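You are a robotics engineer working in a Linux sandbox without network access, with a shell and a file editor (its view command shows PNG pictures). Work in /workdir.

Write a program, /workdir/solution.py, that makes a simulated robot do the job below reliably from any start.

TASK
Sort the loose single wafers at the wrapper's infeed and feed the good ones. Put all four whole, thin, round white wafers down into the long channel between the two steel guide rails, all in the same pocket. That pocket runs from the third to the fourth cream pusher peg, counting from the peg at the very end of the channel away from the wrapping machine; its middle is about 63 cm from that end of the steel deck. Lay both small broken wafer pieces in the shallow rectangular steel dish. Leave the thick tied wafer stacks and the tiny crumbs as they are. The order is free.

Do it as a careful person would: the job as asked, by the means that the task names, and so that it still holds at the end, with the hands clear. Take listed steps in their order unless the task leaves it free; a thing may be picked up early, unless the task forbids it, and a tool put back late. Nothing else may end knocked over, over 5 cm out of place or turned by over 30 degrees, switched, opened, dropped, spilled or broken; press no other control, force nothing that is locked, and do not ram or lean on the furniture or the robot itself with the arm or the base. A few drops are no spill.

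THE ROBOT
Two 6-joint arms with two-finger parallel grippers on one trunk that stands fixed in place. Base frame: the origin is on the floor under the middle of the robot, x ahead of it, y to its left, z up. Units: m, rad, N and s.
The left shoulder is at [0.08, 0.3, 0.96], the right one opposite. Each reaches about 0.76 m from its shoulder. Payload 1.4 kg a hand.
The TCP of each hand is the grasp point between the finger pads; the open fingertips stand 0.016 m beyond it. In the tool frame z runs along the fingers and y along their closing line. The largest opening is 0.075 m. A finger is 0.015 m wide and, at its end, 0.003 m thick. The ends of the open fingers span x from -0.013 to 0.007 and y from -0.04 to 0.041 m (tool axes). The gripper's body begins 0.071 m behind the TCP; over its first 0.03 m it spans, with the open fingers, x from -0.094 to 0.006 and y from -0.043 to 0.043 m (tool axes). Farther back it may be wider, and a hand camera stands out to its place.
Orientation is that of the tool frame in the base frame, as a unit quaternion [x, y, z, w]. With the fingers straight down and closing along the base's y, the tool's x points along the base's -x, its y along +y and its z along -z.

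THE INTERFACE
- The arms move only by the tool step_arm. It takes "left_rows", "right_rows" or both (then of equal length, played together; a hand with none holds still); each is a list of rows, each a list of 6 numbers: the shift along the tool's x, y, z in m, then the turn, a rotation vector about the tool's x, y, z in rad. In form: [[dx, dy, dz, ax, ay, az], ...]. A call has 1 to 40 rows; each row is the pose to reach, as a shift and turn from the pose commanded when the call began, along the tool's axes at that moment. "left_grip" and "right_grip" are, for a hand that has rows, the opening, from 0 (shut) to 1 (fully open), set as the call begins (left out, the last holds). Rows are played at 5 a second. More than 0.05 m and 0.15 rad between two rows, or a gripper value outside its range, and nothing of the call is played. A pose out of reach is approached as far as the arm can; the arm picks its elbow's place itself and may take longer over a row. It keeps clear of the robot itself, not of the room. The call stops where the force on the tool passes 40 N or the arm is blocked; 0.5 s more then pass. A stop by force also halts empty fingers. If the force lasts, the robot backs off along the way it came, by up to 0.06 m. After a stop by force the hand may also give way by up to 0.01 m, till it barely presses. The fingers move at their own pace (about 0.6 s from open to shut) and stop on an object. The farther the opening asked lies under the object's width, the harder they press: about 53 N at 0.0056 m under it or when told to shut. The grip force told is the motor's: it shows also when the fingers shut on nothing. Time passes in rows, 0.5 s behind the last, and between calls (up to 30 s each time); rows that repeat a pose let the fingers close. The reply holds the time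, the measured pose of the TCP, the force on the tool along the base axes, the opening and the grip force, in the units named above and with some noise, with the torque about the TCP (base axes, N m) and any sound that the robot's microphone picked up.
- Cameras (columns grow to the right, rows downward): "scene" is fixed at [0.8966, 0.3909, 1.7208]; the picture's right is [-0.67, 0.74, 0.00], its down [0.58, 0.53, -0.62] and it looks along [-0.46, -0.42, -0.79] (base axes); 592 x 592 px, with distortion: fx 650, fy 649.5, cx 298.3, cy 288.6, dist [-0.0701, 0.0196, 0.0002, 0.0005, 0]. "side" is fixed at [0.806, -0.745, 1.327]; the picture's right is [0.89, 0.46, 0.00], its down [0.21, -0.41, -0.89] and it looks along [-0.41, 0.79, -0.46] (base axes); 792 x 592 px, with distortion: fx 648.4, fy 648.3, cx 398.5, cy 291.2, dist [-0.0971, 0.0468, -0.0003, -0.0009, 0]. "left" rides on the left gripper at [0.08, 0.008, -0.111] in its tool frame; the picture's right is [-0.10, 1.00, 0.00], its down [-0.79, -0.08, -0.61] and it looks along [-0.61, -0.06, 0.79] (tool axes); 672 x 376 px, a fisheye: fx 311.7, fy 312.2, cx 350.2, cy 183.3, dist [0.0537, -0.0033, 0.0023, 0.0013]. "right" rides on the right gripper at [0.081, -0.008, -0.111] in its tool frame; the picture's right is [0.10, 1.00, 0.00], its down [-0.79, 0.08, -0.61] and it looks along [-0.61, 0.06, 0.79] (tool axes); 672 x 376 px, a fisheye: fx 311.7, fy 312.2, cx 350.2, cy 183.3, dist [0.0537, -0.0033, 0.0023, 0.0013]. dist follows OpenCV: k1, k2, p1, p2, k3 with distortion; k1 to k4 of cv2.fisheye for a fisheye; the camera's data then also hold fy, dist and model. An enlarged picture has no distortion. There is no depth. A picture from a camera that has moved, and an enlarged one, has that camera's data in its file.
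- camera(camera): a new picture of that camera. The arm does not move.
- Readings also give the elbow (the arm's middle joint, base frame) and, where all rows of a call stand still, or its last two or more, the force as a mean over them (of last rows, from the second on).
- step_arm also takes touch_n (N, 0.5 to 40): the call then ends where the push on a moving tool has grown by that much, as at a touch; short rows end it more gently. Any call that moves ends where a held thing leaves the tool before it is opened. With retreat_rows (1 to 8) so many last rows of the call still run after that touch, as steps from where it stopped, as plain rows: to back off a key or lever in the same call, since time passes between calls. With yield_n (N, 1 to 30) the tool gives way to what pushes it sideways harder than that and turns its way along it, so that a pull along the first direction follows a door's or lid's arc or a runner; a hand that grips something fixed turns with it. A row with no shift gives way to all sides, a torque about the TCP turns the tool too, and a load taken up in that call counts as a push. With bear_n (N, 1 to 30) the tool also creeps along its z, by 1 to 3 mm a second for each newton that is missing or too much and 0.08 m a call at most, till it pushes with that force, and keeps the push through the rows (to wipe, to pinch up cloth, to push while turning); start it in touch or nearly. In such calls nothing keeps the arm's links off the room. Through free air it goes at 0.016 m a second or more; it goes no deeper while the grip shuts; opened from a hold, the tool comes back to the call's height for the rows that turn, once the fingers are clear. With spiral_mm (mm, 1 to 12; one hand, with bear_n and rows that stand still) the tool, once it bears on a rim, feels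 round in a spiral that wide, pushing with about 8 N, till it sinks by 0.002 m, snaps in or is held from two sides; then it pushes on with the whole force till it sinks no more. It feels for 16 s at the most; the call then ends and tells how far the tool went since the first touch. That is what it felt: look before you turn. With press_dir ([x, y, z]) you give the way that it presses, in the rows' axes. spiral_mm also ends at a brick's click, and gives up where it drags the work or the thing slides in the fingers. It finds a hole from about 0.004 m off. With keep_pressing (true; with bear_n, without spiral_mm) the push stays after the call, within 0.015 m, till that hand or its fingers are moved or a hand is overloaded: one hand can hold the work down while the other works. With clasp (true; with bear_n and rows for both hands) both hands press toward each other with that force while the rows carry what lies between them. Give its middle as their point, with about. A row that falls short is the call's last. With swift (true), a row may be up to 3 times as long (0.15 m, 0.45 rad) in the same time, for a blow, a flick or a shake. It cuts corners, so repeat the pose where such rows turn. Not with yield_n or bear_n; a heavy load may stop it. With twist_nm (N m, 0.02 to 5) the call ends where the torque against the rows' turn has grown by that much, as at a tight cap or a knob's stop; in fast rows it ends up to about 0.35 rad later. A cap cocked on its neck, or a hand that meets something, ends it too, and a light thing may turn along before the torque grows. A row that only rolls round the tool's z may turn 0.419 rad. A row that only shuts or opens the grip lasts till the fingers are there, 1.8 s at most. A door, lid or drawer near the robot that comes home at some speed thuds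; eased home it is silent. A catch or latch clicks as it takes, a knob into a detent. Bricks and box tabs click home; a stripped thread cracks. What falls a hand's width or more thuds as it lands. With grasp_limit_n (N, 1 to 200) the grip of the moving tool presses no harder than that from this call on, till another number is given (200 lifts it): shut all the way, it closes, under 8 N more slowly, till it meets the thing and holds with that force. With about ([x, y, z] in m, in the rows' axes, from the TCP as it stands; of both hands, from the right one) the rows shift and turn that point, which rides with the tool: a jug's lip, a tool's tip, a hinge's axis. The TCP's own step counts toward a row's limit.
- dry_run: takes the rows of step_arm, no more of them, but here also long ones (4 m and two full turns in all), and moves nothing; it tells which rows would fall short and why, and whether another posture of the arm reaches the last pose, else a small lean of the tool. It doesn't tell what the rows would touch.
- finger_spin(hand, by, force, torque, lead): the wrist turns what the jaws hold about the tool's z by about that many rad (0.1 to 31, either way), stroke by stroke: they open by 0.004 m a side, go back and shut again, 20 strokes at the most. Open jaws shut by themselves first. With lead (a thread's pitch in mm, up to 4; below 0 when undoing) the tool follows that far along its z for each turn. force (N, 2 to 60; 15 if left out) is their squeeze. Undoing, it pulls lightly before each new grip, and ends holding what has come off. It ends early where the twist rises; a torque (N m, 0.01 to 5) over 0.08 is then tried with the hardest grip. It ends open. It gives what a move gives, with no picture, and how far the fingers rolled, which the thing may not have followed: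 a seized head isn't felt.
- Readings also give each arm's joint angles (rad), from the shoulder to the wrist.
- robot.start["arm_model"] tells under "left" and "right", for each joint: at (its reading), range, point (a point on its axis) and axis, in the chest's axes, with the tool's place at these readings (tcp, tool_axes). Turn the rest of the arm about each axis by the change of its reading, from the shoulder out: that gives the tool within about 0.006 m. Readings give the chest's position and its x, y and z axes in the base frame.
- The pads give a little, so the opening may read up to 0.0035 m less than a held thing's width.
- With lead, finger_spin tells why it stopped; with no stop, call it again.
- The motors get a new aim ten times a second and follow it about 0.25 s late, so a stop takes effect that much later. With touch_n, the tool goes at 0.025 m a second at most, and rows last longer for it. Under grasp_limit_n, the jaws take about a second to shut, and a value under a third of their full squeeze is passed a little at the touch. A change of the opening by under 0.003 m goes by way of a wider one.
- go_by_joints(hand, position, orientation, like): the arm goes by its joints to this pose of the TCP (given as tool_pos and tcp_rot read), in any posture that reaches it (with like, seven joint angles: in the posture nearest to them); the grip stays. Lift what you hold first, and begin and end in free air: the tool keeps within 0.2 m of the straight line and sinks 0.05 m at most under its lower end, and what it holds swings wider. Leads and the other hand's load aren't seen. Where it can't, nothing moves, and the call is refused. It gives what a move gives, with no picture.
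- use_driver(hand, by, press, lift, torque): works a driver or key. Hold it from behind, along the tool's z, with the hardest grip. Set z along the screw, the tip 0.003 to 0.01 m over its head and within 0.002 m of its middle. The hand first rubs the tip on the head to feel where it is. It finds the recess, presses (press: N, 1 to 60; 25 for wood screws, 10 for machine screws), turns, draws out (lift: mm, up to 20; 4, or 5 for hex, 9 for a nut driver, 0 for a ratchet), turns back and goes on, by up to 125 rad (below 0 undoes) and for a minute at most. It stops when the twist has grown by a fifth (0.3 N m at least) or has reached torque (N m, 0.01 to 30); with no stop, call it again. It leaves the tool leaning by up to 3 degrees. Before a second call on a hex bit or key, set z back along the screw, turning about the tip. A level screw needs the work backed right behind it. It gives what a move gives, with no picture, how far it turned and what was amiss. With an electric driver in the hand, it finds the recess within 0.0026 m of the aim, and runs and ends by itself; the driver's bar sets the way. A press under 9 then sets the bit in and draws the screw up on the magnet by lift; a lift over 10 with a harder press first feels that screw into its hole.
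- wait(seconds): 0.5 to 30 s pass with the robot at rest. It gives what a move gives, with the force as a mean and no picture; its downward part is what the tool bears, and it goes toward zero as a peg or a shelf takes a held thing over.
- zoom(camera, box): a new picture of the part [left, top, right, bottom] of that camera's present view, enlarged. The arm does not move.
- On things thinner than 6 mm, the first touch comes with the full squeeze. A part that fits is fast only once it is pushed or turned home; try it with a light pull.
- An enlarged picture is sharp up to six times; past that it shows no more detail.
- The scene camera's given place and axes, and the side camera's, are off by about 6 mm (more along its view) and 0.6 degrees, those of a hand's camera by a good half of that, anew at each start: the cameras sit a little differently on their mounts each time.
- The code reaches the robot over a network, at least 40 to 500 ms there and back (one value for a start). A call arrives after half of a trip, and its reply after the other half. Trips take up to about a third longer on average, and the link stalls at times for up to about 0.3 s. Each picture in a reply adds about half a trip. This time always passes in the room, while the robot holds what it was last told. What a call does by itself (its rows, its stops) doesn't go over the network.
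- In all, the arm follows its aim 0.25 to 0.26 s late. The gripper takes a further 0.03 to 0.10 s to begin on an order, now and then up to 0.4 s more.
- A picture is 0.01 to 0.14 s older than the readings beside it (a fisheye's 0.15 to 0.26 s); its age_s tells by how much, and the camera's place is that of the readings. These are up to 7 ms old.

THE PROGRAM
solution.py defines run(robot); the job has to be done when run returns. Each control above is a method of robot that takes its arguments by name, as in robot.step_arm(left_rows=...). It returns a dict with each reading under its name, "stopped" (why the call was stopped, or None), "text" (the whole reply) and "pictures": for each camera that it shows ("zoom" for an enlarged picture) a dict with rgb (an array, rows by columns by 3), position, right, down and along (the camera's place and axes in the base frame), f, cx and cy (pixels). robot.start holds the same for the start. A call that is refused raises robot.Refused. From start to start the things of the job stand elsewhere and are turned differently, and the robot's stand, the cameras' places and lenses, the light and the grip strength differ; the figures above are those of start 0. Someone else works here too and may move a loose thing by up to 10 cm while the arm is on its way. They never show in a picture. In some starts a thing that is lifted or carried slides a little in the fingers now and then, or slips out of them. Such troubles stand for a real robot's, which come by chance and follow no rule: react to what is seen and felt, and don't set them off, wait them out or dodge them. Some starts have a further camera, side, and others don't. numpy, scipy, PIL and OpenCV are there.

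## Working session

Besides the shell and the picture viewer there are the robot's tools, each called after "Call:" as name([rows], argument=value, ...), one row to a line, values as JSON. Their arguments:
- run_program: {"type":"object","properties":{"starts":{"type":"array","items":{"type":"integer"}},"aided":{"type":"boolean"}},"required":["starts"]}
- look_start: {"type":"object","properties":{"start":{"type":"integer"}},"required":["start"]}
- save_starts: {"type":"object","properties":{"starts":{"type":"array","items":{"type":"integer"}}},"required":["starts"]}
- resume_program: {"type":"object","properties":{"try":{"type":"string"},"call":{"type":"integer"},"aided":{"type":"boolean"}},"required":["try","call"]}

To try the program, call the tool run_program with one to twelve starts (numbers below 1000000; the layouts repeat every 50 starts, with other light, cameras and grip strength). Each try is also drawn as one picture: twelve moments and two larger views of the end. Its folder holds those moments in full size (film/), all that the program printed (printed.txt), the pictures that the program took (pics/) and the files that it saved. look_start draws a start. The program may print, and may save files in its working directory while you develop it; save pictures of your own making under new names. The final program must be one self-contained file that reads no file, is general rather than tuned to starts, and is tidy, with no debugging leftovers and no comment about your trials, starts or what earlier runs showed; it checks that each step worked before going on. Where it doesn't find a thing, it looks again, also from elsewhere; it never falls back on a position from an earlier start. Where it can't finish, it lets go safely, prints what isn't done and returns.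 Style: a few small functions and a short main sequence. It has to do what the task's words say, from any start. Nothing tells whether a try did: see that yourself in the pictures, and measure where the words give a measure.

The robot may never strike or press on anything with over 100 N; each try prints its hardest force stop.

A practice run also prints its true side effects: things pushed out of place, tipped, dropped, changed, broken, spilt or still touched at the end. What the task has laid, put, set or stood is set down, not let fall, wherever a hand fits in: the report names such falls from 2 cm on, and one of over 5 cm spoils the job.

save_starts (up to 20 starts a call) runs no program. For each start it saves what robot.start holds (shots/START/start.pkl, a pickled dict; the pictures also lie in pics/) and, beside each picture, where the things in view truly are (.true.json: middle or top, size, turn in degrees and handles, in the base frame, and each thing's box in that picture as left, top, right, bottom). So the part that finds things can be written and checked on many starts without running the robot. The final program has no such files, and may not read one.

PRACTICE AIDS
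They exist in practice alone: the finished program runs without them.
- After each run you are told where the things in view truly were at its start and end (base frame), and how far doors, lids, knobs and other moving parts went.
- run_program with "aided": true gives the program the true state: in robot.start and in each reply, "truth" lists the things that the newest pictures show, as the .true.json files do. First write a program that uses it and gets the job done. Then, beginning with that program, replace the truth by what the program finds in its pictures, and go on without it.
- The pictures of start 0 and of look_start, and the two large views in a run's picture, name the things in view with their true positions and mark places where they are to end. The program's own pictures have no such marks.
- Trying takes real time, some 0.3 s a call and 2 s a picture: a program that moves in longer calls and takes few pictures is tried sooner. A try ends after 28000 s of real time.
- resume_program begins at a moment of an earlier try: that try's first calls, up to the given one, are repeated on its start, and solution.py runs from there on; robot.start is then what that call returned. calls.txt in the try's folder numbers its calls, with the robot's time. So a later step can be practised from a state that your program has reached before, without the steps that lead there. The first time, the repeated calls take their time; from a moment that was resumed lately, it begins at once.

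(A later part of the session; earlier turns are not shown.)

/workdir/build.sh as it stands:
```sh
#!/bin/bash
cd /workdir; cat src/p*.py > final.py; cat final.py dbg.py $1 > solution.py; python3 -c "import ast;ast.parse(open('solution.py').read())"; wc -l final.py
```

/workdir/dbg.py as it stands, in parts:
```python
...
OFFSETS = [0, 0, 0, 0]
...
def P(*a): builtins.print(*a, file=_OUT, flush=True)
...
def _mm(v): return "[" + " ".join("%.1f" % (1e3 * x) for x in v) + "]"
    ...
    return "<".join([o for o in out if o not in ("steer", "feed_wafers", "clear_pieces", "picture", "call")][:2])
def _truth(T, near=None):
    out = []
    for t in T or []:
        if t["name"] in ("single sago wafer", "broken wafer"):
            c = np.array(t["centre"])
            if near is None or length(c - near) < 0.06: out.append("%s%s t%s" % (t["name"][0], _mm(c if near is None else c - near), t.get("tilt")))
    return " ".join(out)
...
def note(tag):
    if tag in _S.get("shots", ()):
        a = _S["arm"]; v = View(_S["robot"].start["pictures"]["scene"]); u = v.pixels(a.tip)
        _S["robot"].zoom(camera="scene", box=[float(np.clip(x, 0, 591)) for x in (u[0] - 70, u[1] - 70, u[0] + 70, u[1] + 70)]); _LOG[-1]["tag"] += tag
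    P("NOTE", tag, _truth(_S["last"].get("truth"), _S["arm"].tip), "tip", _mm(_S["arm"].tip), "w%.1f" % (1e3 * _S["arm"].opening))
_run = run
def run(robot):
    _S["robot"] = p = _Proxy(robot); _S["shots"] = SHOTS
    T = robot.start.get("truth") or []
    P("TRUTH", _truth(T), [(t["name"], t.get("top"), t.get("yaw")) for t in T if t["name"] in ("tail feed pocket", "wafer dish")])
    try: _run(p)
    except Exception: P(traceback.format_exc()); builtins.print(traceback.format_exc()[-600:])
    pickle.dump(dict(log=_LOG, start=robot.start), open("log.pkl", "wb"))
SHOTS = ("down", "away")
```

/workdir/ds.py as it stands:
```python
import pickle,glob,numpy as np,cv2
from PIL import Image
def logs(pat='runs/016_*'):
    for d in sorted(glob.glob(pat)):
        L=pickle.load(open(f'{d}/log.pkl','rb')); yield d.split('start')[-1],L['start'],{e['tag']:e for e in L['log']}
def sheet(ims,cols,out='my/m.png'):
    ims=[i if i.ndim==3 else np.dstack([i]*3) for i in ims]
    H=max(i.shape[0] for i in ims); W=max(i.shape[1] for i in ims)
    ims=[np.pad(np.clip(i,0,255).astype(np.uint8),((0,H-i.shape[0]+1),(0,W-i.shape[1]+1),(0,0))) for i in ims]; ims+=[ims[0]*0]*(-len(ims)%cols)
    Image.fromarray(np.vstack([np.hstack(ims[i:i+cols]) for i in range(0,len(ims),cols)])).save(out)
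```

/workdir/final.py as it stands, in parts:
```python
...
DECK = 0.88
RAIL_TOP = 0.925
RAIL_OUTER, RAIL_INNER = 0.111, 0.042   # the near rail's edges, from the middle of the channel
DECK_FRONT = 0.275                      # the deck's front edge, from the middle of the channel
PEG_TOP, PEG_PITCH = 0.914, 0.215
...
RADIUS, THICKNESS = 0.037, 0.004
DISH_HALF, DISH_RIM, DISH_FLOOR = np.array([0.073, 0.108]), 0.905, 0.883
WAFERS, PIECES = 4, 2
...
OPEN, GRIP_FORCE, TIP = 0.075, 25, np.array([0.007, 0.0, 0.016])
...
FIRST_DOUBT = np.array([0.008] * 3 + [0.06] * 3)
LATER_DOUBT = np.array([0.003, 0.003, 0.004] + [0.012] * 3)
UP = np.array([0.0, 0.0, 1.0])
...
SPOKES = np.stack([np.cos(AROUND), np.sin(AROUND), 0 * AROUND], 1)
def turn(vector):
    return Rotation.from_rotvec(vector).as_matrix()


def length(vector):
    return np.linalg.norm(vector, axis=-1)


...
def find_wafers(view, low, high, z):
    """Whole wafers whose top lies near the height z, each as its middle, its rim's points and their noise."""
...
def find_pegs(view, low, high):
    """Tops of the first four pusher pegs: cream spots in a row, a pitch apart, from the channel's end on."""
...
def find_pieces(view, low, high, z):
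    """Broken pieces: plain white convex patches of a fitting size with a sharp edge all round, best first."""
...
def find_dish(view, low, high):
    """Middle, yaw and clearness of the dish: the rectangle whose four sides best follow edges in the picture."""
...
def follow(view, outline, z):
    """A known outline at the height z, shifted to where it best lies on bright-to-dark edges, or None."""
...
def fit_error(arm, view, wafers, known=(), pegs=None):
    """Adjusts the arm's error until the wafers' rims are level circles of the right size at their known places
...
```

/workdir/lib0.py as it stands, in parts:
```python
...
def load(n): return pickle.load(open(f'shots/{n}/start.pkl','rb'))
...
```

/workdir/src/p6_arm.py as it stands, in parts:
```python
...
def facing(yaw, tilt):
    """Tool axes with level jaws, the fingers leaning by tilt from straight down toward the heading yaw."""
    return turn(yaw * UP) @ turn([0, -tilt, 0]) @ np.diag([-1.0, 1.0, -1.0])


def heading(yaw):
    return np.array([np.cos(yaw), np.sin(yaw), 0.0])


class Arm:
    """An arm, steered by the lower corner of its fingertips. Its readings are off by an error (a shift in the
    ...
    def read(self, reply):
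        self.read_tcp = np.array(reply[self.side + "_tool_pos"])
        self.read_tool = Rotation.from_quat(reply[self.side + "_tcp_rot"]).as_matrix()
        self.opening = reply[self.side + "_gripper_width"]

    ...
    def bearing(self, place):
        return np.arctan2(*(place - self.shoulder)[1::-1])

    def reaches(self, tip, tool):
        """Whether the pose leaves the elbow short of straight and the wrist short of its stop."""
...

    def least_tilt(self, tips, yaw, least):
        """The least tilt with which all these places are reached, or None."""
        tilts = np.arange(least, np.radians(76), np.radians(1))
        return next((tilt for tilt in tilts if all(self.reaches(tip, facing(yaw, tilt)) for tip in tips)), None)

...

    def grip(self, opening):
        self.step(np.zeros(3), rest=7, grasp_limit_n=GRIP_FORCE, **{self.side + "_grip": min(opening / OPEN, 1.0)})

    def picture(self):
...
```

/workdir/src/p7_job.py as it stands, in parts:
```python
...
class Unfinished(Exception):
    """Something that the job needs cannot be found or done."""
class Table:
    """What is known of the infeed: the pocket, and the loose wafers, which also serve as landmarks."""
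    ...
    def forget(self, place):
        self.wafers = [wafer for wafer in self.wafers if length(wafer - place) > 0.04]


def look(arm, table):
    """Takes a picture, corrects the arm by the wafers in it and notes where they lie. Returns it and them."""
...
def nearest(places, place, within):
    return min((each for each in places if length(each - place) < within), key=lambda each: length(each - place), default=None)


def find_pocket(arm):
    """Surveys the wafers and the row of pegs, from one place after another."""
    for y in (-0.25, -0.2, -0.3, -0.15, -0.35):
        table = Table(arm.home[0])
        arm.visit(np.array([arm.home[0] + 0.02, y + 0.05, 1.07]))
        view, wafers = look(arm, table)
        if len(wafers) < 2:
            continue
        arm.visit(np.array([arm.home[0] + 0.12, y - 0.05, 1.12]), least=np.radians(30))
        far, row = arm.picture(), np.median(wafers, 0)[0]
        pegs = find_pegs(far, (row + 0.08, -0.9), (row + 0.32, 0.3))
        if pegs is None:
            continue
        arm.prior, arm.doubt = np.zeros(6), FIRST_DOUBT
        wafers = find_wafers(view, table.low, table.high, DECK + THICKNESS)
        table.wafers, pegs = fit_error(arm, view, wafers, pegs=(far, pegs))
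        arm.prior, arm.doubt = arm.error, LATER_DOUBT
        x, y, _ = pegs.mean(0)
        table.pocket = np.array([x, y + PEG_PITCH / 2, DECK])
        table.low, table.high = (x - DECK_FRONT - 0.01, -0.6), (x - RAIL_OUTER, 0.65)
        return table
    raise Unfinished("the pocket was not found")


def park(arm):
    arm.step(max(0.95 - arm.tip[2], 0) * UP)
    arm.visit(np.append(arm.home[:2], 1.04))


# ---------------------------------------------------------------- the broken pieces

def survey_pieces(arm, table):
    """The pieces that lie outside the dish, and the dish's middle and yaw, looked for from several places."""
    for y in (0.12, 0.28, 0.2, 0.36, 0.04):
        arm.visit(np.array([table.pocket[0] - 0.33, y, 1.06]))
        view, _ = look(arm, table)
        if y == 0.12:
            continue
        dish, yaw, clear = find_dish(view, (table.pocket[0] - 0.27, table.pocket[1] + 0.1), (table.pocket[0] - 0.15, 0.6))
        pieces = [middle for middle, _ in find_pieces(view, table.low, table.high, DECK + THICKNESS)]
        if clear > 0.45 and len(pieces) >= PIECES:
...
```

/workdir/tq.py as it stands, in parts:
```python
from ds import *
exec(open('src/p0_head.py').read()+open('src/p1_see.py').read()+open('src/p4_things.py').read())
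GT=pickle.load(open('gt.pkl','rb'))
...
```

```bash
cd /workdir; grep -E "NOTE|POCKET|STOP|grip<" runs/018_start1/out.txt | cut -c1-200; echo; grep -B14 -A2 "NOTE lift" runs/018_start2/out.txt | cut -c1-170 | head -18
```

```text
POCKET [663.8 -83.7 880.0] wafers [473.7 -29.3] [451.6 -219.0] [444.5 -321.0] [453.4 -129.5] err [0.0 -0.0 -2.3] [3.2 1.9 0.9]
16 l grip<pick_piece by[0 0 0] [478.9 100.2 925.0] y-3 t16 r0.0 w50.2 F[-1 1 -1] b[-5.9 5.8 -43.0] t0  
NOTE pinch b[-1.7 1.8 -3.1] t0 tip [474.7 104.2 885.1] w50.1
28 l grip<pick_piece by[0 0 0] [471.1 107.4 884.8] y-3 t16 r0.4 w30.4 F[4 -2 3] b[0.9 0.6 -1.8] t0  
NOTE lift b[0.1 1.5 -3.7] t4 tip [456.9 113.5 928.7] w30.4
37 l grip<lay_piece by[0 0 0] [450.0 339.1 889.9] y3 t15 r0.3 w44.8 F[0 0 3] b[-0.0 6.9 -3.9] t0  
NOTE dish b[-0.0 6.9 -3.9] t0 tip [450.0 339.1 889.9] w44.8
39 l grip<lay_piece by[0 0 0] [446.3 338.4 936.0] y3 t13 r0.2 w74.8 F[1 0 -1] b[3.7 7.6 -50.0] t0  
43 l grip<pick_piece by[0 0 0] [467.5 43.0 927.6] y1 t16 r-0.1 w50.3 F[1 -1 2] b[-14.5 1.0 -45.6] t0  
NOTE pinch b[-6.4 -0.4 -3.8] t0 tip [459.4 44.4 885.8] w50.3
55 l grip<pick_piece by[0 0 0] [450.3 46.2 886.1] y1 t13 r0.8 w0.0 F[0 0 2] b[37.7 3.8 -4.1] t0  
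NOTE lift  tip [448.4 47.9 935.7] w0.0
77 r grip<pick_wafer by[0 0 0] [453.8 -126.1 881.1] y11 t26 r0.1 w72.1 F[-5 -2 2] s[3.2 1.1 0.9] t0  
NOTE over s[1.6 4.6 -2.7] t19 tip [663.4 -124.6 957.7] w72.1
NOTE down s[0.6 3.3 -1.8] t54 tip [661.4 -124.3 891.8] w72.1
91 r grip<lay_wafer by[0 0 0] [665.0 -123.1 891.5] y-0 t40 r0.3 w74.8 F[-8 -2 0] s[-9.0 2.1 -9.5] t52  
NOTE open s[-9.0 2.1 -9.5] t52 tip [665.0 -123.1 891.5] w74.8
NOTE away  tip [500.7 -123.5 979.3] w74.8
118 r grip<pick_wafer by[0 0 0] [468.6 -28.8 881.9] y16 t24 r-0.0 w72.3 F[1 1 1] s[1.4 -1.2 0.1] t0  
NOTE over s[-3.8 6.4 -4.9] t22 tip [663.8 -122.4 956.9] w72.3
NOTE down s[-3.1 5.6 -2.6] t40 s[-10.1 0.6 -25.6] t52 tip [666.1 -122.6 907.6] w72.3
133 r grip<lay_wafer by[0 0 0] [647.6 -128.7 883.6] y-0 t35 r-1.5 w75.3 F[4 1 3] s[0.4 4.7 15.4] t28 s[8.4 6.7 -1.6] t52  
NOTE open s[0.4 4.7 15.4] t28 s[8.4 6.7 -1.6] t52 tip [647.6 -128.7 883.6] w75.3
NOTE away  tip [501.5 -123.0 978.3] w75.3
166 r grip<pick_wafer by[0 0 0] [442.2 -323.2 882.0] y-2 t25 r0.1 w72.3 F[4 -1 1] s[7.8 -0.8 0.0] t0  
NOTE over s[-19.5 -3.2 -53.6] t27 s[7.5 -2.2 -2.6] t21 tip [664.5 -123.8 952.6] w72.3
NOTE down s[-21.8 -3.3 -19.4] t26 s[-10.8 0.7 -35.4] t51 s[3.2 -3.3 -0.4] t28 tip [666.8 -122.7 917.4] w72.3
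182 r grip<lay_wafer by[0 0 0] [655.2 -124.8 894.3] y-0 t37 r-0.2 w75.1 F[-8 -2 1] s[-12.2 -3.2 3.7] t26 s[0.8 2.8 -12.3] t52 s[-12.2 -4.2 8.7] t26  
NOTE open s[-12.2 -3.2 3.7] t26 s[0.8 2.8 -12.3] t52 s[-12.2 -4.2 8.7] t26 tip [655.2 -124.8 894.3] w75.1
NOTE away  tip [498.5 -122.5 977.0] w75.1
209 r grip<pick_wafer by[0 0 0] [471.7 -115.6 881.9] y12 t26 r0.3 w71.3 F[-4 -1 1] s[-2.7 -3.4 0.1] t0  
NOTE over s[-6.1 2.7 -7.6] t19 s[-21.1 -9.3 -53.6] t26 tip [664.1 -123.7 956.6] w70.7
NOTE down s[-21.7 -8.5 -22.1] t25 s[-7.7 1.5 -37.1] t51 s[-7.7 2.5 -5.1] t23 s[-20.7 -9.5 -16.1] t25 tip [664.7 -123.5 919.1] w70.6
225 r grip<lay_wafer by[0 0 0] [647.7 -131.1 889.8] y-0 t35 r-1.8 w74.7 F[-2 0 2] s[3.3 -5.9 20.2] t52 s[8.3 9.1 -7.8] t52 s[-4.7 -5.9 29.2] t52 s[0.3 -10.9 20.2] t52  
NOTE open s[3.3 -5.9 20.2] t52 s[8.3 9.1 -7.8] t52 s[-4.7 -5.9 29.2] t52 s[0.3 -10.9 20.2] t52 tip [647.7 -131.1 889.8] w74.7
NOTE away  tip [500.8 -124.6 977.3] w74.7

15 l move<pick_piece by[36 -1 -15] [465.3 58.6 927.6] y18 t16 r-0.6 w74.9 F[-3 2 0] b[-13.3 -1.6 -45.6] t0  
16 l grip<pick_piece by[0 0 0] [464.4 59.9 921.9] y18 t15 r-0.3 w52.0 F[3 -2 2] b[-12.4 -2.9 -39.9] t0  
17 l move<pick_piece by[-2 3 -28] [460.7 62.7 891.7] y18 t15 r0.5 w52.0 F[2 -2 -1] b[-8.7 -5.7 -9.7] t0  
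18 l touch_down<pick_piece by[1 0 -3] [463.0 63.2 888.0] y18 t15 r0.1 w52.0 F[5 -4 0] b[-11.0 -6.2 -6.0] t0  
19 l touch_down<pick_piece by[-1 0 -3] [463.0 62.9 886.3] y18 t15 r0.1 w52.0 F[4 -3 1] b[-11.0 -5.9 -4.3] t0  
20 l touch_down<pick_piece by[-1 0 -3] [462.9 62.2 885.3] y18 t15 r-0.2 w52.0 F[5 -2 2] b[-10.9 -5.2 -3.3] t0  
21 l touch_down<pick_piece by[-1 1 -3] [463.0 62.3 885.3] y18 t15 r-0.4 w52.0 F[6 -5 3] b[-11.0 -5.3 -3.3] t0  
22 l touch_down<pick_piece by[-1 1 -3] [463.0 62.3 885.1] y18 t15 r-0.3 w52.0 F[2 -2 3] b[-11.0 -5.3 -3.1] t0  
24 l slide<pick_piece by[-12 0 0] [461.3 60.9 885.2] y18 t17 r-1.6 w52.0 F[6 -2 3] b[-9.3 -3.9 -3.2] t0  
25 l slide<pick_piece by[-10 1 0] [456.5 61.9 884.8] y18 t16 r-0.8 w52.1 F[4 -1 2] b[-4.5 -4.9 -2.8] t0  
26 l slide<pick_piece by[-5 0 0] [438.8 64.9 885.6] y18 t13 r1.7 w52.0 F[-3 2 -1] b[13.2 -6.9 -3.6] t0  
NOTE pinch b[13.2 -6.9 -3.6] t0 tip [438.8 64.9 885.6] w52.0
27 l grip<pick_piece by[0 0 0] [437.7 63.3 885.1] y18 t13 r1.9 w0.8 F[-1 1 -1]   
28 l pick_piece by[0 0 50] [436.3 65.1 932.1] y18 t12 r2.4 w0.8 F[-1 1 0]   
NOTE lift  tip [436.3 65.1 932.1] w0.8
29 l grip by[0 0 0] [436.1 65.0 932.2] y18 t12 r2.5 w75.2 F[-2 2 0]   
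30 l  by[0 0 50] [435.8 65.2 945.9] y18 t12 r2.6 w75.2 F[0 0 -1]   ['left hand out of reach, approached as far as the arm can: row 1 (row 1']
--
```

```bash
cd /workdir; cat > lv.py <<'EOF'
import pickle,sys,cv2,numpy as np
from ds import sheet
# lv.py cols dir:filter ... ; crops hand pictures round the fingertips
cols=int(sys.argv[1]); ims=[]
for a in sys.argv[2:]:
    d,f=a.split(':'); L=pickle.load(open(f'runs/{d}/log.pkl','rb'))['log']
    for e in L:
        if any((k.isdigit() and e['tag']==k) or (not k.isdigit() and (k in e['tag'] or e['where'].startswith(k))) for k in f.split(',')):
            im=e['pic']['rgb']
            if e['cam'] in('left','right') and im.shape[1]==672: im=im[::-1,::-1]; im=im[100:330,170:500] if cols>3 else cv2.resize(im,None,fx=.75,fy=.75,interpolation=cv2.INTER_AREA)
            else: im=cv2.resize(im,None,fx=(330 if cols>3 else 500)/im.shape[1],fy=(330 if cols>3 else 500)/im.shape[1],interpolation=cv2.INTER_AREA)
            im=im.copy(); cv2.putText(im,d[-2:]+' '+e['tag'],(3,14),0,0.5,(255,255,0),1); ims.append(im)
sheet(ims,cols)
EOF
python3 lv.py 4 018_start1:down,away,pick_piece 018_start2:pick_piece
```

```text
(no output)
```

View /workdir/my/m.png

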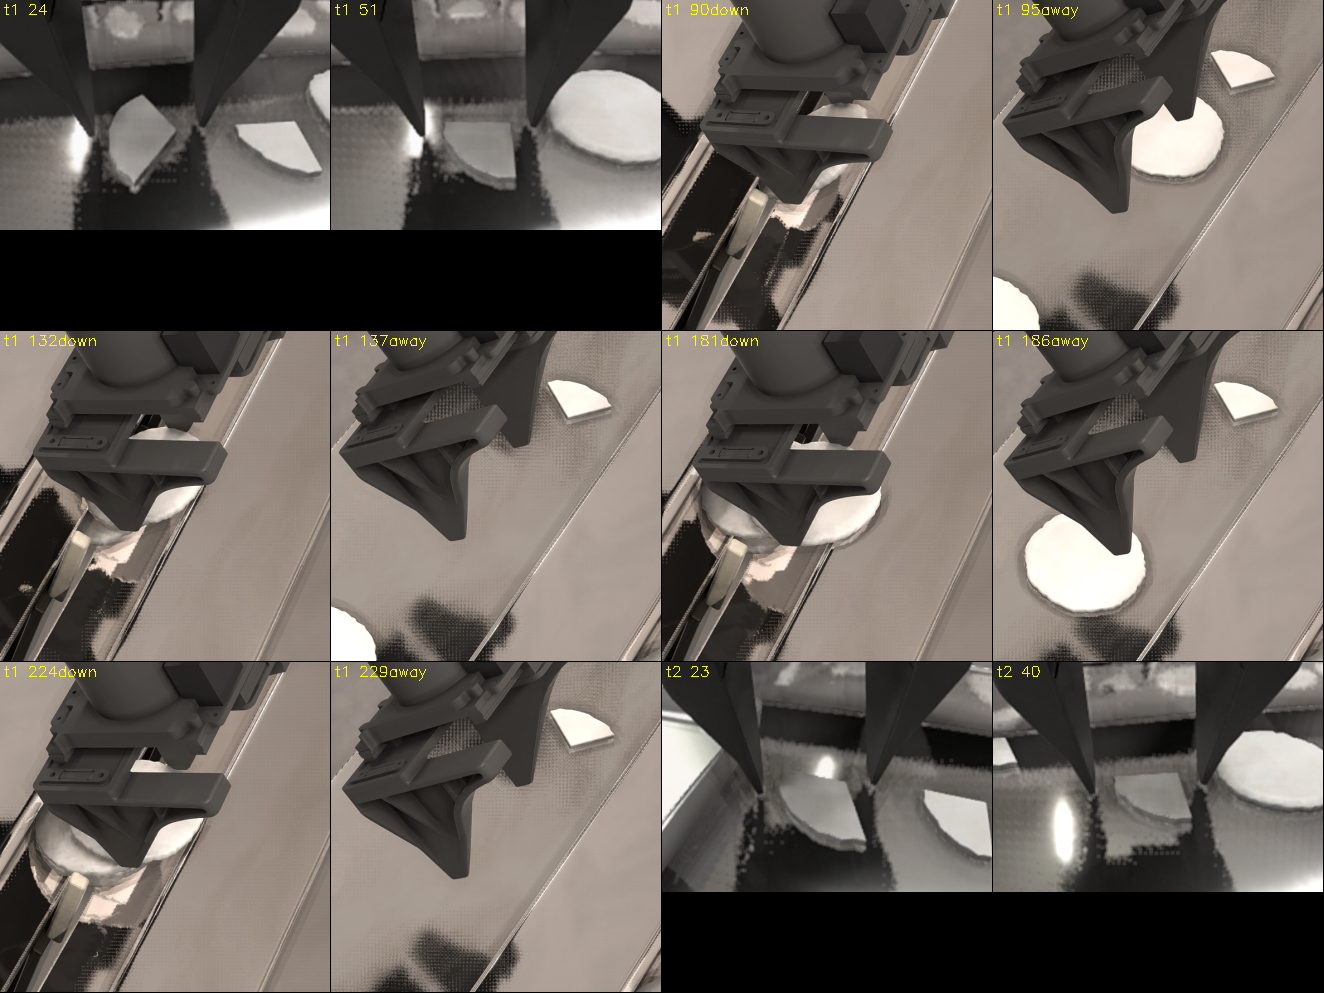

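```bash
cd /workdir; sed -n '/^6[2-9] /p;/^7[0-8] /p' runs/018_start1/out.txt | cut -c1-130; grep -E "STOP" runs/018_start2/out.txt | cut -c1-250; grep -E "LOOK r|POCKET" runs/018_start2/out.txt | cut -c1-170;  grep -E "LOOK r" runs/018_start1/out.txt | cut -c1-170
```

```text
63 r move<pick_wafer by[10 4 -33] [433.4 -132.9 895.9] y12 t26 r0.1 w74.9 F[1 0 1] s[21.6 2.9 -13.9] t0  
64 r move<pick_wafer by[-3 -1 -4] [429.0 -134.5 888.4] y12 t25 r0.1 w74.9 F[0 0 2] s[26.0 4.5 -6.4] t0  
65 r touch_down<pick_wafer by[1 1 -3] [429.4 -135.0 886.3] y11 t25 r-0.3 w74.9 F[-1 -2 0] s[25.6 5.0 -4.3] t0  
66 r touch_down<pick_wafer by[0 1 -3] [431.6 -133.9 885.7] y11 t25 r-0.3 w74.9 F[-1 -1 1] s[23.4 3.9 -3.7] t0  
67 r touch_down<pick_wafer by[-2 0 -3] [430.7 -134.0 883.2] y12 t25 r0.1 w74.9 F[0 0 1] s[24.3 4.0 -1.2] t0  
68 r touch_down<pick_wafer by[-1 0 -3] [430.0 -134.4 881.2] y12 t25 r0.1 w74.9 F[2 1 4] s[25.0 4.4 0.8] t0  
69 r touch_down<pick_wafer by[0 1 -3] [429.8 -133.9 881.0] y12 t25 r0.1 w74.9 F[2 1 6] s[25.2 3.9 1.0] t0  
71 r slide<pick_wafer by[10 2 0] [430.6 -134.2 880.6] y12 t24 r-0.4 w74.8 F[-6 -4 4] s[24.4 4.2 1.4] t0  
72 r slide<pick_wafer by[9 2 0] [433.8 -133.8 880.2] y13 t23 r-0.3 w74.8 F[-6 -3 5] s[21.2 3.8 1.8] t0  
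73 r slide<pick_wafer by[6 2 0] [452.9 -125.5 881.8] y11 t28 r0.8 w74.9 F[-3 -1 3] s[3.1 -0.5 0.2] t0  
75 r slide<pick_wafer by[0 0 0] [453.0 -125.8 881.0] y11 t26 r0.4 w74.8 F[-4 -2 2] s[3.0 -0.2 1.0] t0  
77 r grip<pick_wafer by[0 0 0] [453.8 -126.1 881.1] y11 t26 r0.1 w72.1 F[-5 -2 2] s[3.2 1.1 0.9] t0  
78 r pick_wafer by[0 0 25] [452.1 -126.9 894.6] y11 t24 r-0.1 w72.1 F[-3 -1 -1] s[2.9 0.9 0.4] t1  
95 r slide<pick_wafer by[1 0 0] [453.7 -267.3 881.8] y1 t25 r-0.0 w74.6 F[2 -1 0] s[1.3 -2.7 0.2] t0 STOP stopped in row 2 (right hand): the force on the tool passed its limit at 40 N (the readings are from after the stop); the commanded pose is now 
138 r grip<pick_wafer by[0 0 0] [482.2 -163.2 888.3] y9 t24 r-0.1 w72.1 F[0 0 1] s[15.8 -0.8 -4.3] t1 STOP stopped in row 1 (right hand): the force on the tool passed its limit at 40 N (the readings are from after the stop); the commanded pose is now
219 r slide<pick_wafer by[16 -1 0] [432.9 -375.8 881.9] y-8 t18 r-1.0 w75.0 F[0 0 2] s[35.1 4.8 0.1] t0 STOP stopped in row 5 (right hand): the arm was blocked (hand on something outside); the commanded pose is now the measured one 
  4 LOOK r find_pocket<find_pocket err[0.0 -0.0 2.3] [ 0.6  3.1 -0.2] mount[6.3 -0.6 -1.2] seen [469.5 -366.6] [456.2 -265.4] [464.9 -71.5] [455.5 -174.9] (2.9s)
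POCKET [656.7 -134.1 880.0] wafers [463.8 -369.4] [452.5 -268.6] [464.8 -76.8] [453.6 -178.8] err [0.0 -0.0 -0.6] [1.2 3.  0.9]
 51 LOOK r pick_wafer err[-3.0 -3.0 -2.1] [0.4 3.4 1.2] mount[6.6 -0.3 -0.9] seen [463.7 -370.4] [452.4 -268.9] [453.9 -178.4] [465.2 -74.8] (3.0s)
 75 LOOK r pick_wafer err[-5.3 0.8 -3.2] [0.3 2.8 1. ] mount[6.6 -0.3 -0.9] seen [463.9 -370.4] [465.1 -76.1] [452.4 -268.9] [496.8 -160.3] (2.0s)
117 LOOK r pick_wafer err[-10.7 -0.7 2.0] [1.5 1.5 0.8] mount[6.6 -0.3 -0.9] seen [497.5 -159.5] [468.9 -378.6] (2.1s)
159 LOOK r pick_wafer err[-6.0 -3.2 -4.0] [1.5 2.7 0.9] mount[6.6 -0.3 -0.9] seen [459.7 -74.0] (2.1s)
200 LOOK r pick_wafer err[-1.5 -3.9 -2.7] [0.5 2.8 1.4] mount[6.6 -0.3 -0.9] seen [468.1 -378.5] (1.8s)
  4 LOOK r find_pocket<find_pocket err[-0.0 -0.0 -0.1] [ 2.5  1.9 -0.9] mount[6.6 2.4 -4.8] seen [469.5 -21.7] [450.0 -316.7] [453.7 -213.7] [452.4 -123.5] (3.1s)
 62 LOOK r pick_wafer err[-0.7 -4.1 -2.5] [2.9 2.5 1.1] mount[6.3 2.1 -4.8] seen [444.5 -321.9] [451.6 -218.8] [453.3 -129.1] [474.0 -28.4] (3.9s)
 97 LOOK r pick_wafer err[1.4 -6.7 -2.2] [3.2 2.5 0.8] mount[6.3 2.1 -4.8] seen [473.7 -27.7] [451.3 -219.8] (2.1s)
139 LOOK r pick_wafer err[-2.3 -1.0 -3.3] [2.7 2.9 1.4] mount[6.3 2.1 -4.8] seen [445.4 -322.3] [466.2 -145.2] (2.0s)
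143 LOOK r pick_wafer err[-1.5 -2.5 -2.3] [2.7 2.8 1.2] mount[6.3 2.1 -4.8] seen [444.4 -321.0] [467.8 -123.0] (2.2s)
147 LOOK r pick_wafer err[-6.0 2.4 -3.2] [2.2 3.1 1.4] mount[6.3 2.1 -4.8] seen [467.9 -125.3] [445.5 -322.1] (1.9s)
188 LOOK r pick_wafer err[-2.4 -3.1 -1.5] [2.8 3.  1.2] mount[6.3 2.1 -4.8] seen [467.1 -124.1] (1.8s)
```

```bash
cd /workdir; sed -n '/^8[6-9] /p;/^9[0-7] /p;/^13[0-9] /p' runs/018_start2/out.txt | cut -c1-130; python3 lv.py 4 018_start2:86,90,94,129,133,136,137,117
```

```text
86 r slide<pick_wafer by[6 1 0] [430.0 -270.2 880.4] y2 t24 r-0.1 w74.8 F[-7 0 5] s[25.0 0.2 1.6] t0  
87 r slide<pick_wafer by[6 1 0] [430.3 -269.2 880.5] y2 t24 r-0.2 w74.8 F[-8 -1 6] s[24.7 -0.8 1.5] t0  
89 r slide<pick_wafer by[18 1 0] [431.3 -270.1 879.7] y3 t22 r-0.1 w74.5 F[-11 -1 9] s[23.7 0.1 2.3] t0  
90 r slide<pick_wafer by[16 2 0] [432.8 -269.6 879.5] y2 t22 r0.0 w74.5 F[-12 -2 3] s[22.2 -0.4 2.5] t0  
91 r slide<pick_wafer by[15 2 0] [437.4 -268.6 879.6] y2 t23 r-0.2 w74.5 F[-14 -2 16] s[17.6 -1.4 2.4] t0  
93 r slide<pick_wafer by[12 0 0] [438.1 -268.8 879.3] y2 t22 r-0.2 w74.5 F[-19 -2 16] s[16.9 -1.2 2.7] t0  
94 r slide<pick_wafer by[12 1 0] [448.9 -268.5 879.7] y0 t24 r0.1 w74.5 F[-17 0 18] s[6.1 -1.5 2.3] t0  
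95 r slide<pick_wafer by[1 0 0] [453.7 -267.3 881.8] y1 t25 r-0.0 w74.6 F[2 -1 0] s[1.3 -2.7 0.2] t0 STOP stopped in row 2 (right 
96 r grip<pick_wafer by[0 0 0] [453.9 -267.2 881.7] y1 t25 r-0.1 w72.6 F[1 0 2] s[2.1 -2.8 0.3] t0  
97 r pick_wafer by[0 0 25] [450.7 -267.6 896.8] y2 t25 r-0.1 w72.5 F[-1 1 -3] s[1.3 -2.4 0.2] t1  
131 r slide<pick_wafer by[13 2 0] [475.1 -163.0 885.3] y9 t22 r-0.5 w74.8 F[-8 -2 7] s[24.9 1.0 -3.3] t0  
132 r slide<pick_wafer by[12 3 0] [475.7 -163.0 885.4] y9 t22 r-0.5 w74.8 F[-8 -2 9] s[24.3 1.0 -3.4] t0  
133 r slide<pick_wafer by[11 3 0] [476.4 -163.1 885.2] y9 t23 r-0.3 w74.8 F[-6 0 12] s[23.6 1.1 -3.2] t0  
135 r slide<pick_wafer by[12 2 0] [476.8 -163.3 884.9] y8 t23 r-0.4 w74.8 F[-15 -3 12] s[23.2 1.3 -2.9] t0  
136 r slide<pick_wafer by[11 2 0] [477.6 -163.3 884.6] y8 t23 r-0.4 w74.8 F[-17 -1 14] s[22.4 1.3 -2.6] t0  
137 r slide<pick_wafer by[10 2 0] [478.1 -163.3 884.6] y8 t23 r-0.1 w74.9 F[-16 0 17] s[21.9 1.3 -2.6] t0  
138 r grip<pick_wafer by[0 0 0] [482.2 -163.2 888.3] y9 t24 r-0.1 w72.1 F[0 0 1] s[15.8 -0.8 -4.3] t1 STOP stopped in row 1 (right
139 r pick_wafer by[0 0 25] [485.5 -163.0 905.2] y9 t24 r-0.1 w72.1 F[-2 0 -1] s[16.5 -1.0 -5.2] t1  
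```

```bash
cd /workdir
python3 - <<'EOF'
s=open('src/p6_arm.py').read()
a=s.index('    def least_tilt('); b=s.index('    def grip(')
s=s[:a]+'''    def least_tilt(self, tip, yaw, least):
        """The least tilt, from the given one on, with which a place is reached, or None."""
        tilts = np.arange(least, np.radians(76), np.radians(0.5))
        return next((tilt for tilt in tilts if self.reaches(tip, facing(yaw, tilt))), None)

    def step(self, shift, spin=np.zeros(3), pace=0.04, rest=2, **options):
        """Moves on from the last command by a shift and a turn in the base's axes."""
        way = np.concatenate([self.read_tool.T @ shift, self.read_tool.T @ spin])
        count = int(min(max(length(shift) / pace, length(spin) / 0.12), 39 - rest)) + 1
        options[self.side + "_rows"] = [(way * min(1, (row + 1) / count)).tolist() for row in range(count + rest)]
        self.read(self.robot.step_arm(**options))

    def steer(self, tip, yaw, tilt, pace=0.04, rest=1):
        """One step to a pose, with more tilt where the reach needs it."""
        tool = facing(yaw, self.least_tilt(tip, yaw, tilt) or tilt)
        spin = Rotation.from_matrix(tool @ self.tool.T).as_rotvec()
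        self.step(tip - self.tip - (tool - self.tool) @ TIP, spin, pace, rest)

    def move(self, tip, yaw, tilt, within=0.01, pace=0.04):
        """Goes to a pose, and makes up for what the soft joints fall short by."""
        for _ in range(4):
            self.steer(tip, yaw, tilt, pace, rest=2)
            if length(tip - self.tip) < within:
                break

    def feel(self, place, way, yaw, tilt, doubt=0.01):
        """Creeps along a way through a place until the hand meets something. Tells whether it did so near the place."""
        gone = [(self.tip - place) @ way]
        while gone[-1] < doubt and len(gone) < 30:
            self.steer(place + (gone[-1] + 0.003) * way, yaw, tilt)
            gone.append((self.tip - place) @ way)
            span = 2 if gone[-1] > -doubt else 5
            if len(gone) > span + 1 and gone[-1] - gone[-1 - span] < 0.0015:
                return gone[-1] > -doubt
        return False

    def glide(self, place, yaw, tilt):
        """From resting on a surface, goes to a place on it. The fingertips would jam on it, so they keep just clear."""
        floor = self.tip[2]
        for _ in range(24):
            miss, height = (place - self.tip) * [1, 1, 0], self.tip[2] - floor
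            if length(miss) < 0.0012:
                break
            stride = min(1, 0.004 / length(miss)) if 0.0005 < height < 0.0032 else 0
            self.steer(self.tip + stride * miss + (0.0018 - height) * UP, yaw, tilt)
        for _ in range(6):
            if self.tip[2] > floor + 0.0006:
                self.steer(np.append(place[:2], self.tip[2] - 0.0015), yaw, tilt)

'''+s[b:]
open('src/p6_arm.py','w').write(s)
s=open('src/p7_job.py').read()
a=s.index('def find_pocket(')
s=s[:a]+'''def find_pocket(arm):
    """Surveys the wafers and the row of pegs, from one place after another."""
    for y in (-0.25, -0.2, -0.3, -0.15, -0.35):
        table = Table(arm.home[0])
        arm.move(np.array([arm.home[0] + 0.02, y + 0.05, 1.07]), 0, LOOK_TILT)
        view, wafers = look(arm, table)
        if len(wafers) < 2:
            continue
        arm.move(np.array([arm.home[0] + 0.12, y - 0.05, 1.12]), 0, np.radians(30))
        far, row = arm.picture(), np.median(wafers, 0)[0]
        pegs = find_pegs(far, (row + 0.08, -0.9), (row + 0.32, 0.3))
        if pegs is None:
            continue
        arm.prior, arm.doubt = np.zeros(6), FIRST_DOUBT
        wafers = find_wafers(view, table.low, table.high, DECK + THICKNESS)
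        table.wafers, pegs = fit_error(arm, view, wafers, pegs=(far, pegs))
        arm.prior, arm.doubt = arm.error, LATER_DOUBT
        x, y, _ = pegs.mean(0)
        table.pocket = np.array([x, y + PEG_PITCH / 2, DECK])
        table.low, table.high = (x - DECK_FRONT - 0.02, -0.6), (x - RAIL_OUTER, 0.65)
        return table
    raise Unfinished("the pocket was not found")


def park(arm):
    arm.step(max(0.95 - arm.tip[2], 0) * UP)
    arm.move(np.append(arm.home[:2], 1.04), 0, LOOK_TILT)


# ---------------------------------------------------------------- the broken pieces

def survey_pieces(arm, table):
    """The pieces that lie outside the dish, and the dish's middle and yaw, looked for from several places."""
    for y in (0.12, 0.28, 0.2, 0.36, 0.04):
        arm.move(np.array([table.pocket[0] - 0.33, y, 1.06]), 0, LOOK_TILT)
        view, _ = look(arm, table)
        if y == 0.12:
            continue
        dish, yaw, clear = find_dish(view, (table.pocket[0] - 0.27, table.pocket[1] + 0.1), (table.pocket[0] - 0.15, 0.6))
        pieces = [middle for middle, _ in find_pieces(view, table.low, table.high, DECK + THICKNESS)]
        if clear > 0.45 and len(pieces) >= PIECES:
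            return pieces[:PIECES], dish, yaw
    raise Unfinished("the broken pieces or the dish were not found")


def plan_pinch(outline, yaws, natural):
    """Yaw, place and width at which the fingertips get two opposite and nearly parallel edges of a piece."""
    middle, stations, plans = outline.mean(0), np.arange(-0.022, 0.0221, 0.001), []
    for yaw in yaws:
        along, across, _ = ((outline - middle) @ turn(yaw * UP)).T
        under = np.abs(along - stations[:, None]) < 0.003
        left, right = np.where(under, across, -1).max(1), np.where(under, across, 1).min(1)
        slope = np.abs(np.gradient(ndimage.gaussian_filter1d([left, right], 1), 0.001, axis=1)).max(0)
        cost = ndimage.uniform_filter1d(slope + (left < right), 7) + 15 * np.abs(stations) + 0.15 * abs(yaw - natural)
        best = cost.argmin()
        place = middle + turn(yaw * UP) @ [stations[best], (left[best] + right[best]) / 2, 0]
        plans.append((cost[best], yaw, place, 2 * np.abs(across - (left[best] + right[best]) / 2)[np.abs(along - stations[best]) < 0.015].max()))
    return min(plans, key=lambda plan: plan[0])[1:]


def pick_piece(arm, table, place):
    """Pinches the piece that lies near the place. Returns the tilt of the hand, or None."""
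    natural = arm.bearing(place) / 2
    arm.move(place - 0.02 * heading(natural) + 0.05 * UP, natural, np.radians(25))
    pieces = find_pieces(look(arm, table)[0], place[:2] - 0.07, place[:2] + 0.07, DECK + THICKNESS)
    outline = next((outline for middle, outline in pieces if length(middle - place) < 0.025), None)
    if outline is None:
        return None
    tilts = {yaw: arm.least_tilt(place + 0.02 * UP, yaw, np.radians(20)) for yaw in natural + np.radians(range(-50, 51, 4))}
    yaws = [yaw for yaw, tilt in tilts.items() if tilt is not None and tilt < np.radians(42)]
    yaw, place, width = plan_pinch(outline, yaws, natural)
    place, tilt = place - 0.002 * heading(yaw), tilts[yaw]
    arm.move(place + 0.04 * UP, yaw, tilt)
    arm.grip(width + 0.02)
    arm.move(place + 0.012 * UP, yaw, tilt, 0.004)
    arm.feel(place - THICKNESS * UP, -UP, yaw, tilt)
    seen = follow(arm.picture(), outline, arm.tip[2] + THICKNESS)
    if seen is None:
        return None
    arm.glide(place + (seen - outline)[0], yaw, tilt)
    note("pinch")
    arm.grip(0)
    arm.move(arm.tip + 0.05 * UP, yaw, tilt, pace=0.015)
    note("lift")
    return tilt if arm.opening > 0.012 else None


def set_down(arm, spot, tilt):
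    """Carries what the hand holds to a spot on the deck or in the dish, and lets go of it once it rests there."""
    yaw = arm.bearing(spot) / 2
    arm.move(np.append(spot[:2], arm.tip[2]), yaw, tilt, pace=0.025)
    arm.move(spot + 0.014 * UP, yaw, tilt, 0.004, 0.01)
    arm.feel(spot, -UP, yaw, tilt)
    arm.grip(arm.opening + 0.014)
    note("dish")
    arm.move(spot + 0.06 * UP, yaw, tilt, pace=0.01)
    arm.grip(OPEN)


def clear_pieces(arm, table):
    pieces, dish, yaw = survey_pieces(arm, table)
    for place, side in zip(sorted(pieces, key=lambda place: -place[1]), (1, -1)):
        tilt = pick_piece(arm, table, place)
        if tilt is None:
            arm.step(0.03 * UP)
            arm.grip(OPEN)
            continue
        set_down(arm, np.append(dish[:2], DISH_FLOOR) + side * 0.035 * heading(yaw + np.pi / 2), tilt)
    park(arm)


# ---------------------------------------------------------------- the whole wafers

def pick_wafer(arm, table, place, least):
    """Brings the open fingertips along the deck to the wafer's widest part and grips it. Returns the tilt, or None."""
    yaw = arm.bearing(place) / 2
    ahead = heading(yaw)
    tilt = arm.least_tilt(place + 0.01 * UP, yaw, least)
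    arm.move(place - 0.03 * ahead + 0.04 * UP, yaw, tilt)
    seen = nearest(look(arm, table)[1], place, 0.012)
    table.forget(place)
    if seen is None:
        return None
    arm.move(seen - 0.024 * ahead + 0.01 * UP, yaw, tilt, 0.004)
    arm.feel(seen - 0.024 * ahead - THICKNESS * UP, -UP, yaw, tilt)
    rim = seen + RADIUS * SPOKES
    for _ in range(3):
        rim = follow(arm.picture(), rim, arm.tip[2] + THICKNESS)
        if rim is None:
            return None
        if length((rim.mean(0) - 0.001 * ahead - arm.tip)[:2]) < 0.0035:
            break
        arm.glide(rim.mean(0) - 0.001 * ahead, yaw, tilt)
    arm.grip(0)
    note("grip")
    arm.move(arm.tip + 0.025 * UP, yaw, tilt, pace=0.01)
    return tilt if holds_wafer(arm) else None


def holds_wafer(arm):
    return 0.066 < arm.opening < OPEN - 0.0006


def plan_release(arm, table):
    """The pose in which the arm gets the fingertips deepest into the pocket, past the near rail's edge and with
    the camera clear of the deck. Returns the fingertips' place, the yaw and the tilt."""
    spot = table.pocket + [0, 0.04 * np.sign(arm.shoulder[1]), 0]
    plans = []
    for yaw, tilt in itertools.product(np.radians(range(-24, 25, 3)), np.radians(range(55, 72))):
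        edge = RAIL_TOP - (RAIL_INNER - 0.039 * abs(np.sin(yaw))) / np.cos(yaw) / np.tan(tilt)
        camera = DECK + 0.026 + 0.076 * np.sin(tilt) - 0.142 * np.cos(tilt)
        tip = np.append(spot[:2], max(edge, camera))
        if arm.reaches(tip, facing(yaw, tilt)):
            plans.append((tip[2] + 0.005 * abs(yaw), tip, yaw, tilt))
    return min(plans, key=lambda plan: plan[0])[1:] if plans else (UP * 9, 0, 0)


def feel_channel(arm, spot, yaw):
    """The x of the channel's middle, from a light touch of the shut fingertips on the near rail's outer face."""
    tilt = np.radians(55)
    lead = RAIL_OUTER + 0.013 * np.cos(tilt) * np.cos(yaw)
    face = np.array([spot[0] - lead, spot[1], 0.906])
    arm.move(face + [-0.04, 0, 0.05], yaw, tilt)
    arm.grip(0)
    arm.move(face - [0.033, 0, 0], yaw, tilt, 0.005, 0.02)
    if not arm.feel(face, heading(0), yaw, tilt, 0.025):
        raise Unfinished("the guide rail was not felt")
    middle = arm.tip[0] + lead
    note("rail")
    arm.move(face + [-0.04, 0, 0.03], yaw, tilt)
    arm.grip(OPEN)
    return middle


def lay_wafer(arm, tip, yaw, tilt, picked):
    over = np.append(tip[:2], RAIL_TOP + 0.03)
    before = over - [RAIL_OUTER + RADIUS + 0.015, 0, 0]
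    arm.move(np.append(before[:2], DECK + 0.03), yaw, picked, pace=0.025)
    arm.move(before, yaw, tilt, pace=0.025)
    arm.move(over, yaw, tilt, 0.003, 0.025)
    note("over")
    arm.move(np.append(tip[:2], RAIL_TOP + 0.005), yaw, tilt, 0.003, 0.01)
    arm.feel(tip, -UP, yaw, tilt)
    note("down")
    arm.grip(OPEN)
    note("open")
    arm.move(over - [0.02, 0, 0], yaw, tilt, pace=0.01)
    arm.move(before, yaw, tilt)
    note("away")


def feed_wafers(arms, table):
    arm = min(arms, key=lambda arm: plan_release(arm, table)[0][2] + 0.01 * (arm.side == "left"))
    tip, yaw, tilt = plan_release(arm, table)
    tip[0], error, count = feel_channel(arm, tip, yaw), arm.error, 0
    for attempt in range(10):
        if count == WAFERS or not table.wafers:
            break
        picked = pick_wafer(arm, table, min(table.wafers, key=lambda place: abs(place[1] - tip[1])), tilt - np.radians(30))
        if picked is None:
            arm.step(0.04 * UP)
            arm.grip(OPEN)
            continue
        arm.error = error
        lay_wafer(arm, tip + [OFFSETS[count], 0, 0], yaw, tilt, picked)
        count += 1
    park(arm)


def run(robot):
    right, left = Arm(robot, "right"), Arm(robot, "left")
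    for arm in (right, left):
        arm.step(0.13 * UP, [0, -0.2, 0])
    table = find_pocket(right)
    park(right)
    clear_pieces(left, table)
    feed_wafers((right, left), table)
'''
open('src/p7_job.py','w').write(s)
s=open('src/p0_head.py').read()
s=s.replace("\nUP = np","LOOK_TILT = np.radians(20)\n\nUP = np",1)
open('src/p0_head.py','w').write(s)
s=open('dbg.py').read()
s=s.replace('''_run = run''','''_fc = feel_channel
def feel_channel(arm, spot, yaw):
    x = _fc(arm, spot, yaw); P("CHANNEL felt %.1f seen %.1f" % (1e3 * x, 1e3 * spot[0])); return x
_run = run''').replace('SHOTS = ("down", "away")','SHOTS = ()')
s=s.replace('''P("NOTE", tag, _truth(_S["last"].get("truth"), _S["arm"].tip), "tip",''','''P("NOTE", tag, _truth(_S["last"].get("truth"), _S["arm"].tip) if tag not in ("over", "down", "open", "away") else _truth([t for t in _S["last"].get("truth") or [] if "centre" in t and t["centre"][0] > _S["pocket"][0] - .12], None, _S["pocket"]), "tip",''')
s=s.replace('''def _truth(T, near=None):''','''def _truth(T, near=None, rel=0):''').replace("_mm(c if near is None else c - near)","_mm(c - rel if near is None else c - near)")
s=s.replace('''    try: _run(p)''','''    _S["pocket"] = np.array(([t["top"] for t in T if t["name"] == "tail feed pocket"] or [[0, 0, 0]])[0])
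    try: _run(p)''')
open('dbg.py','w').write(s)
EOF
./build.sh
```

```text
681 final.py
```

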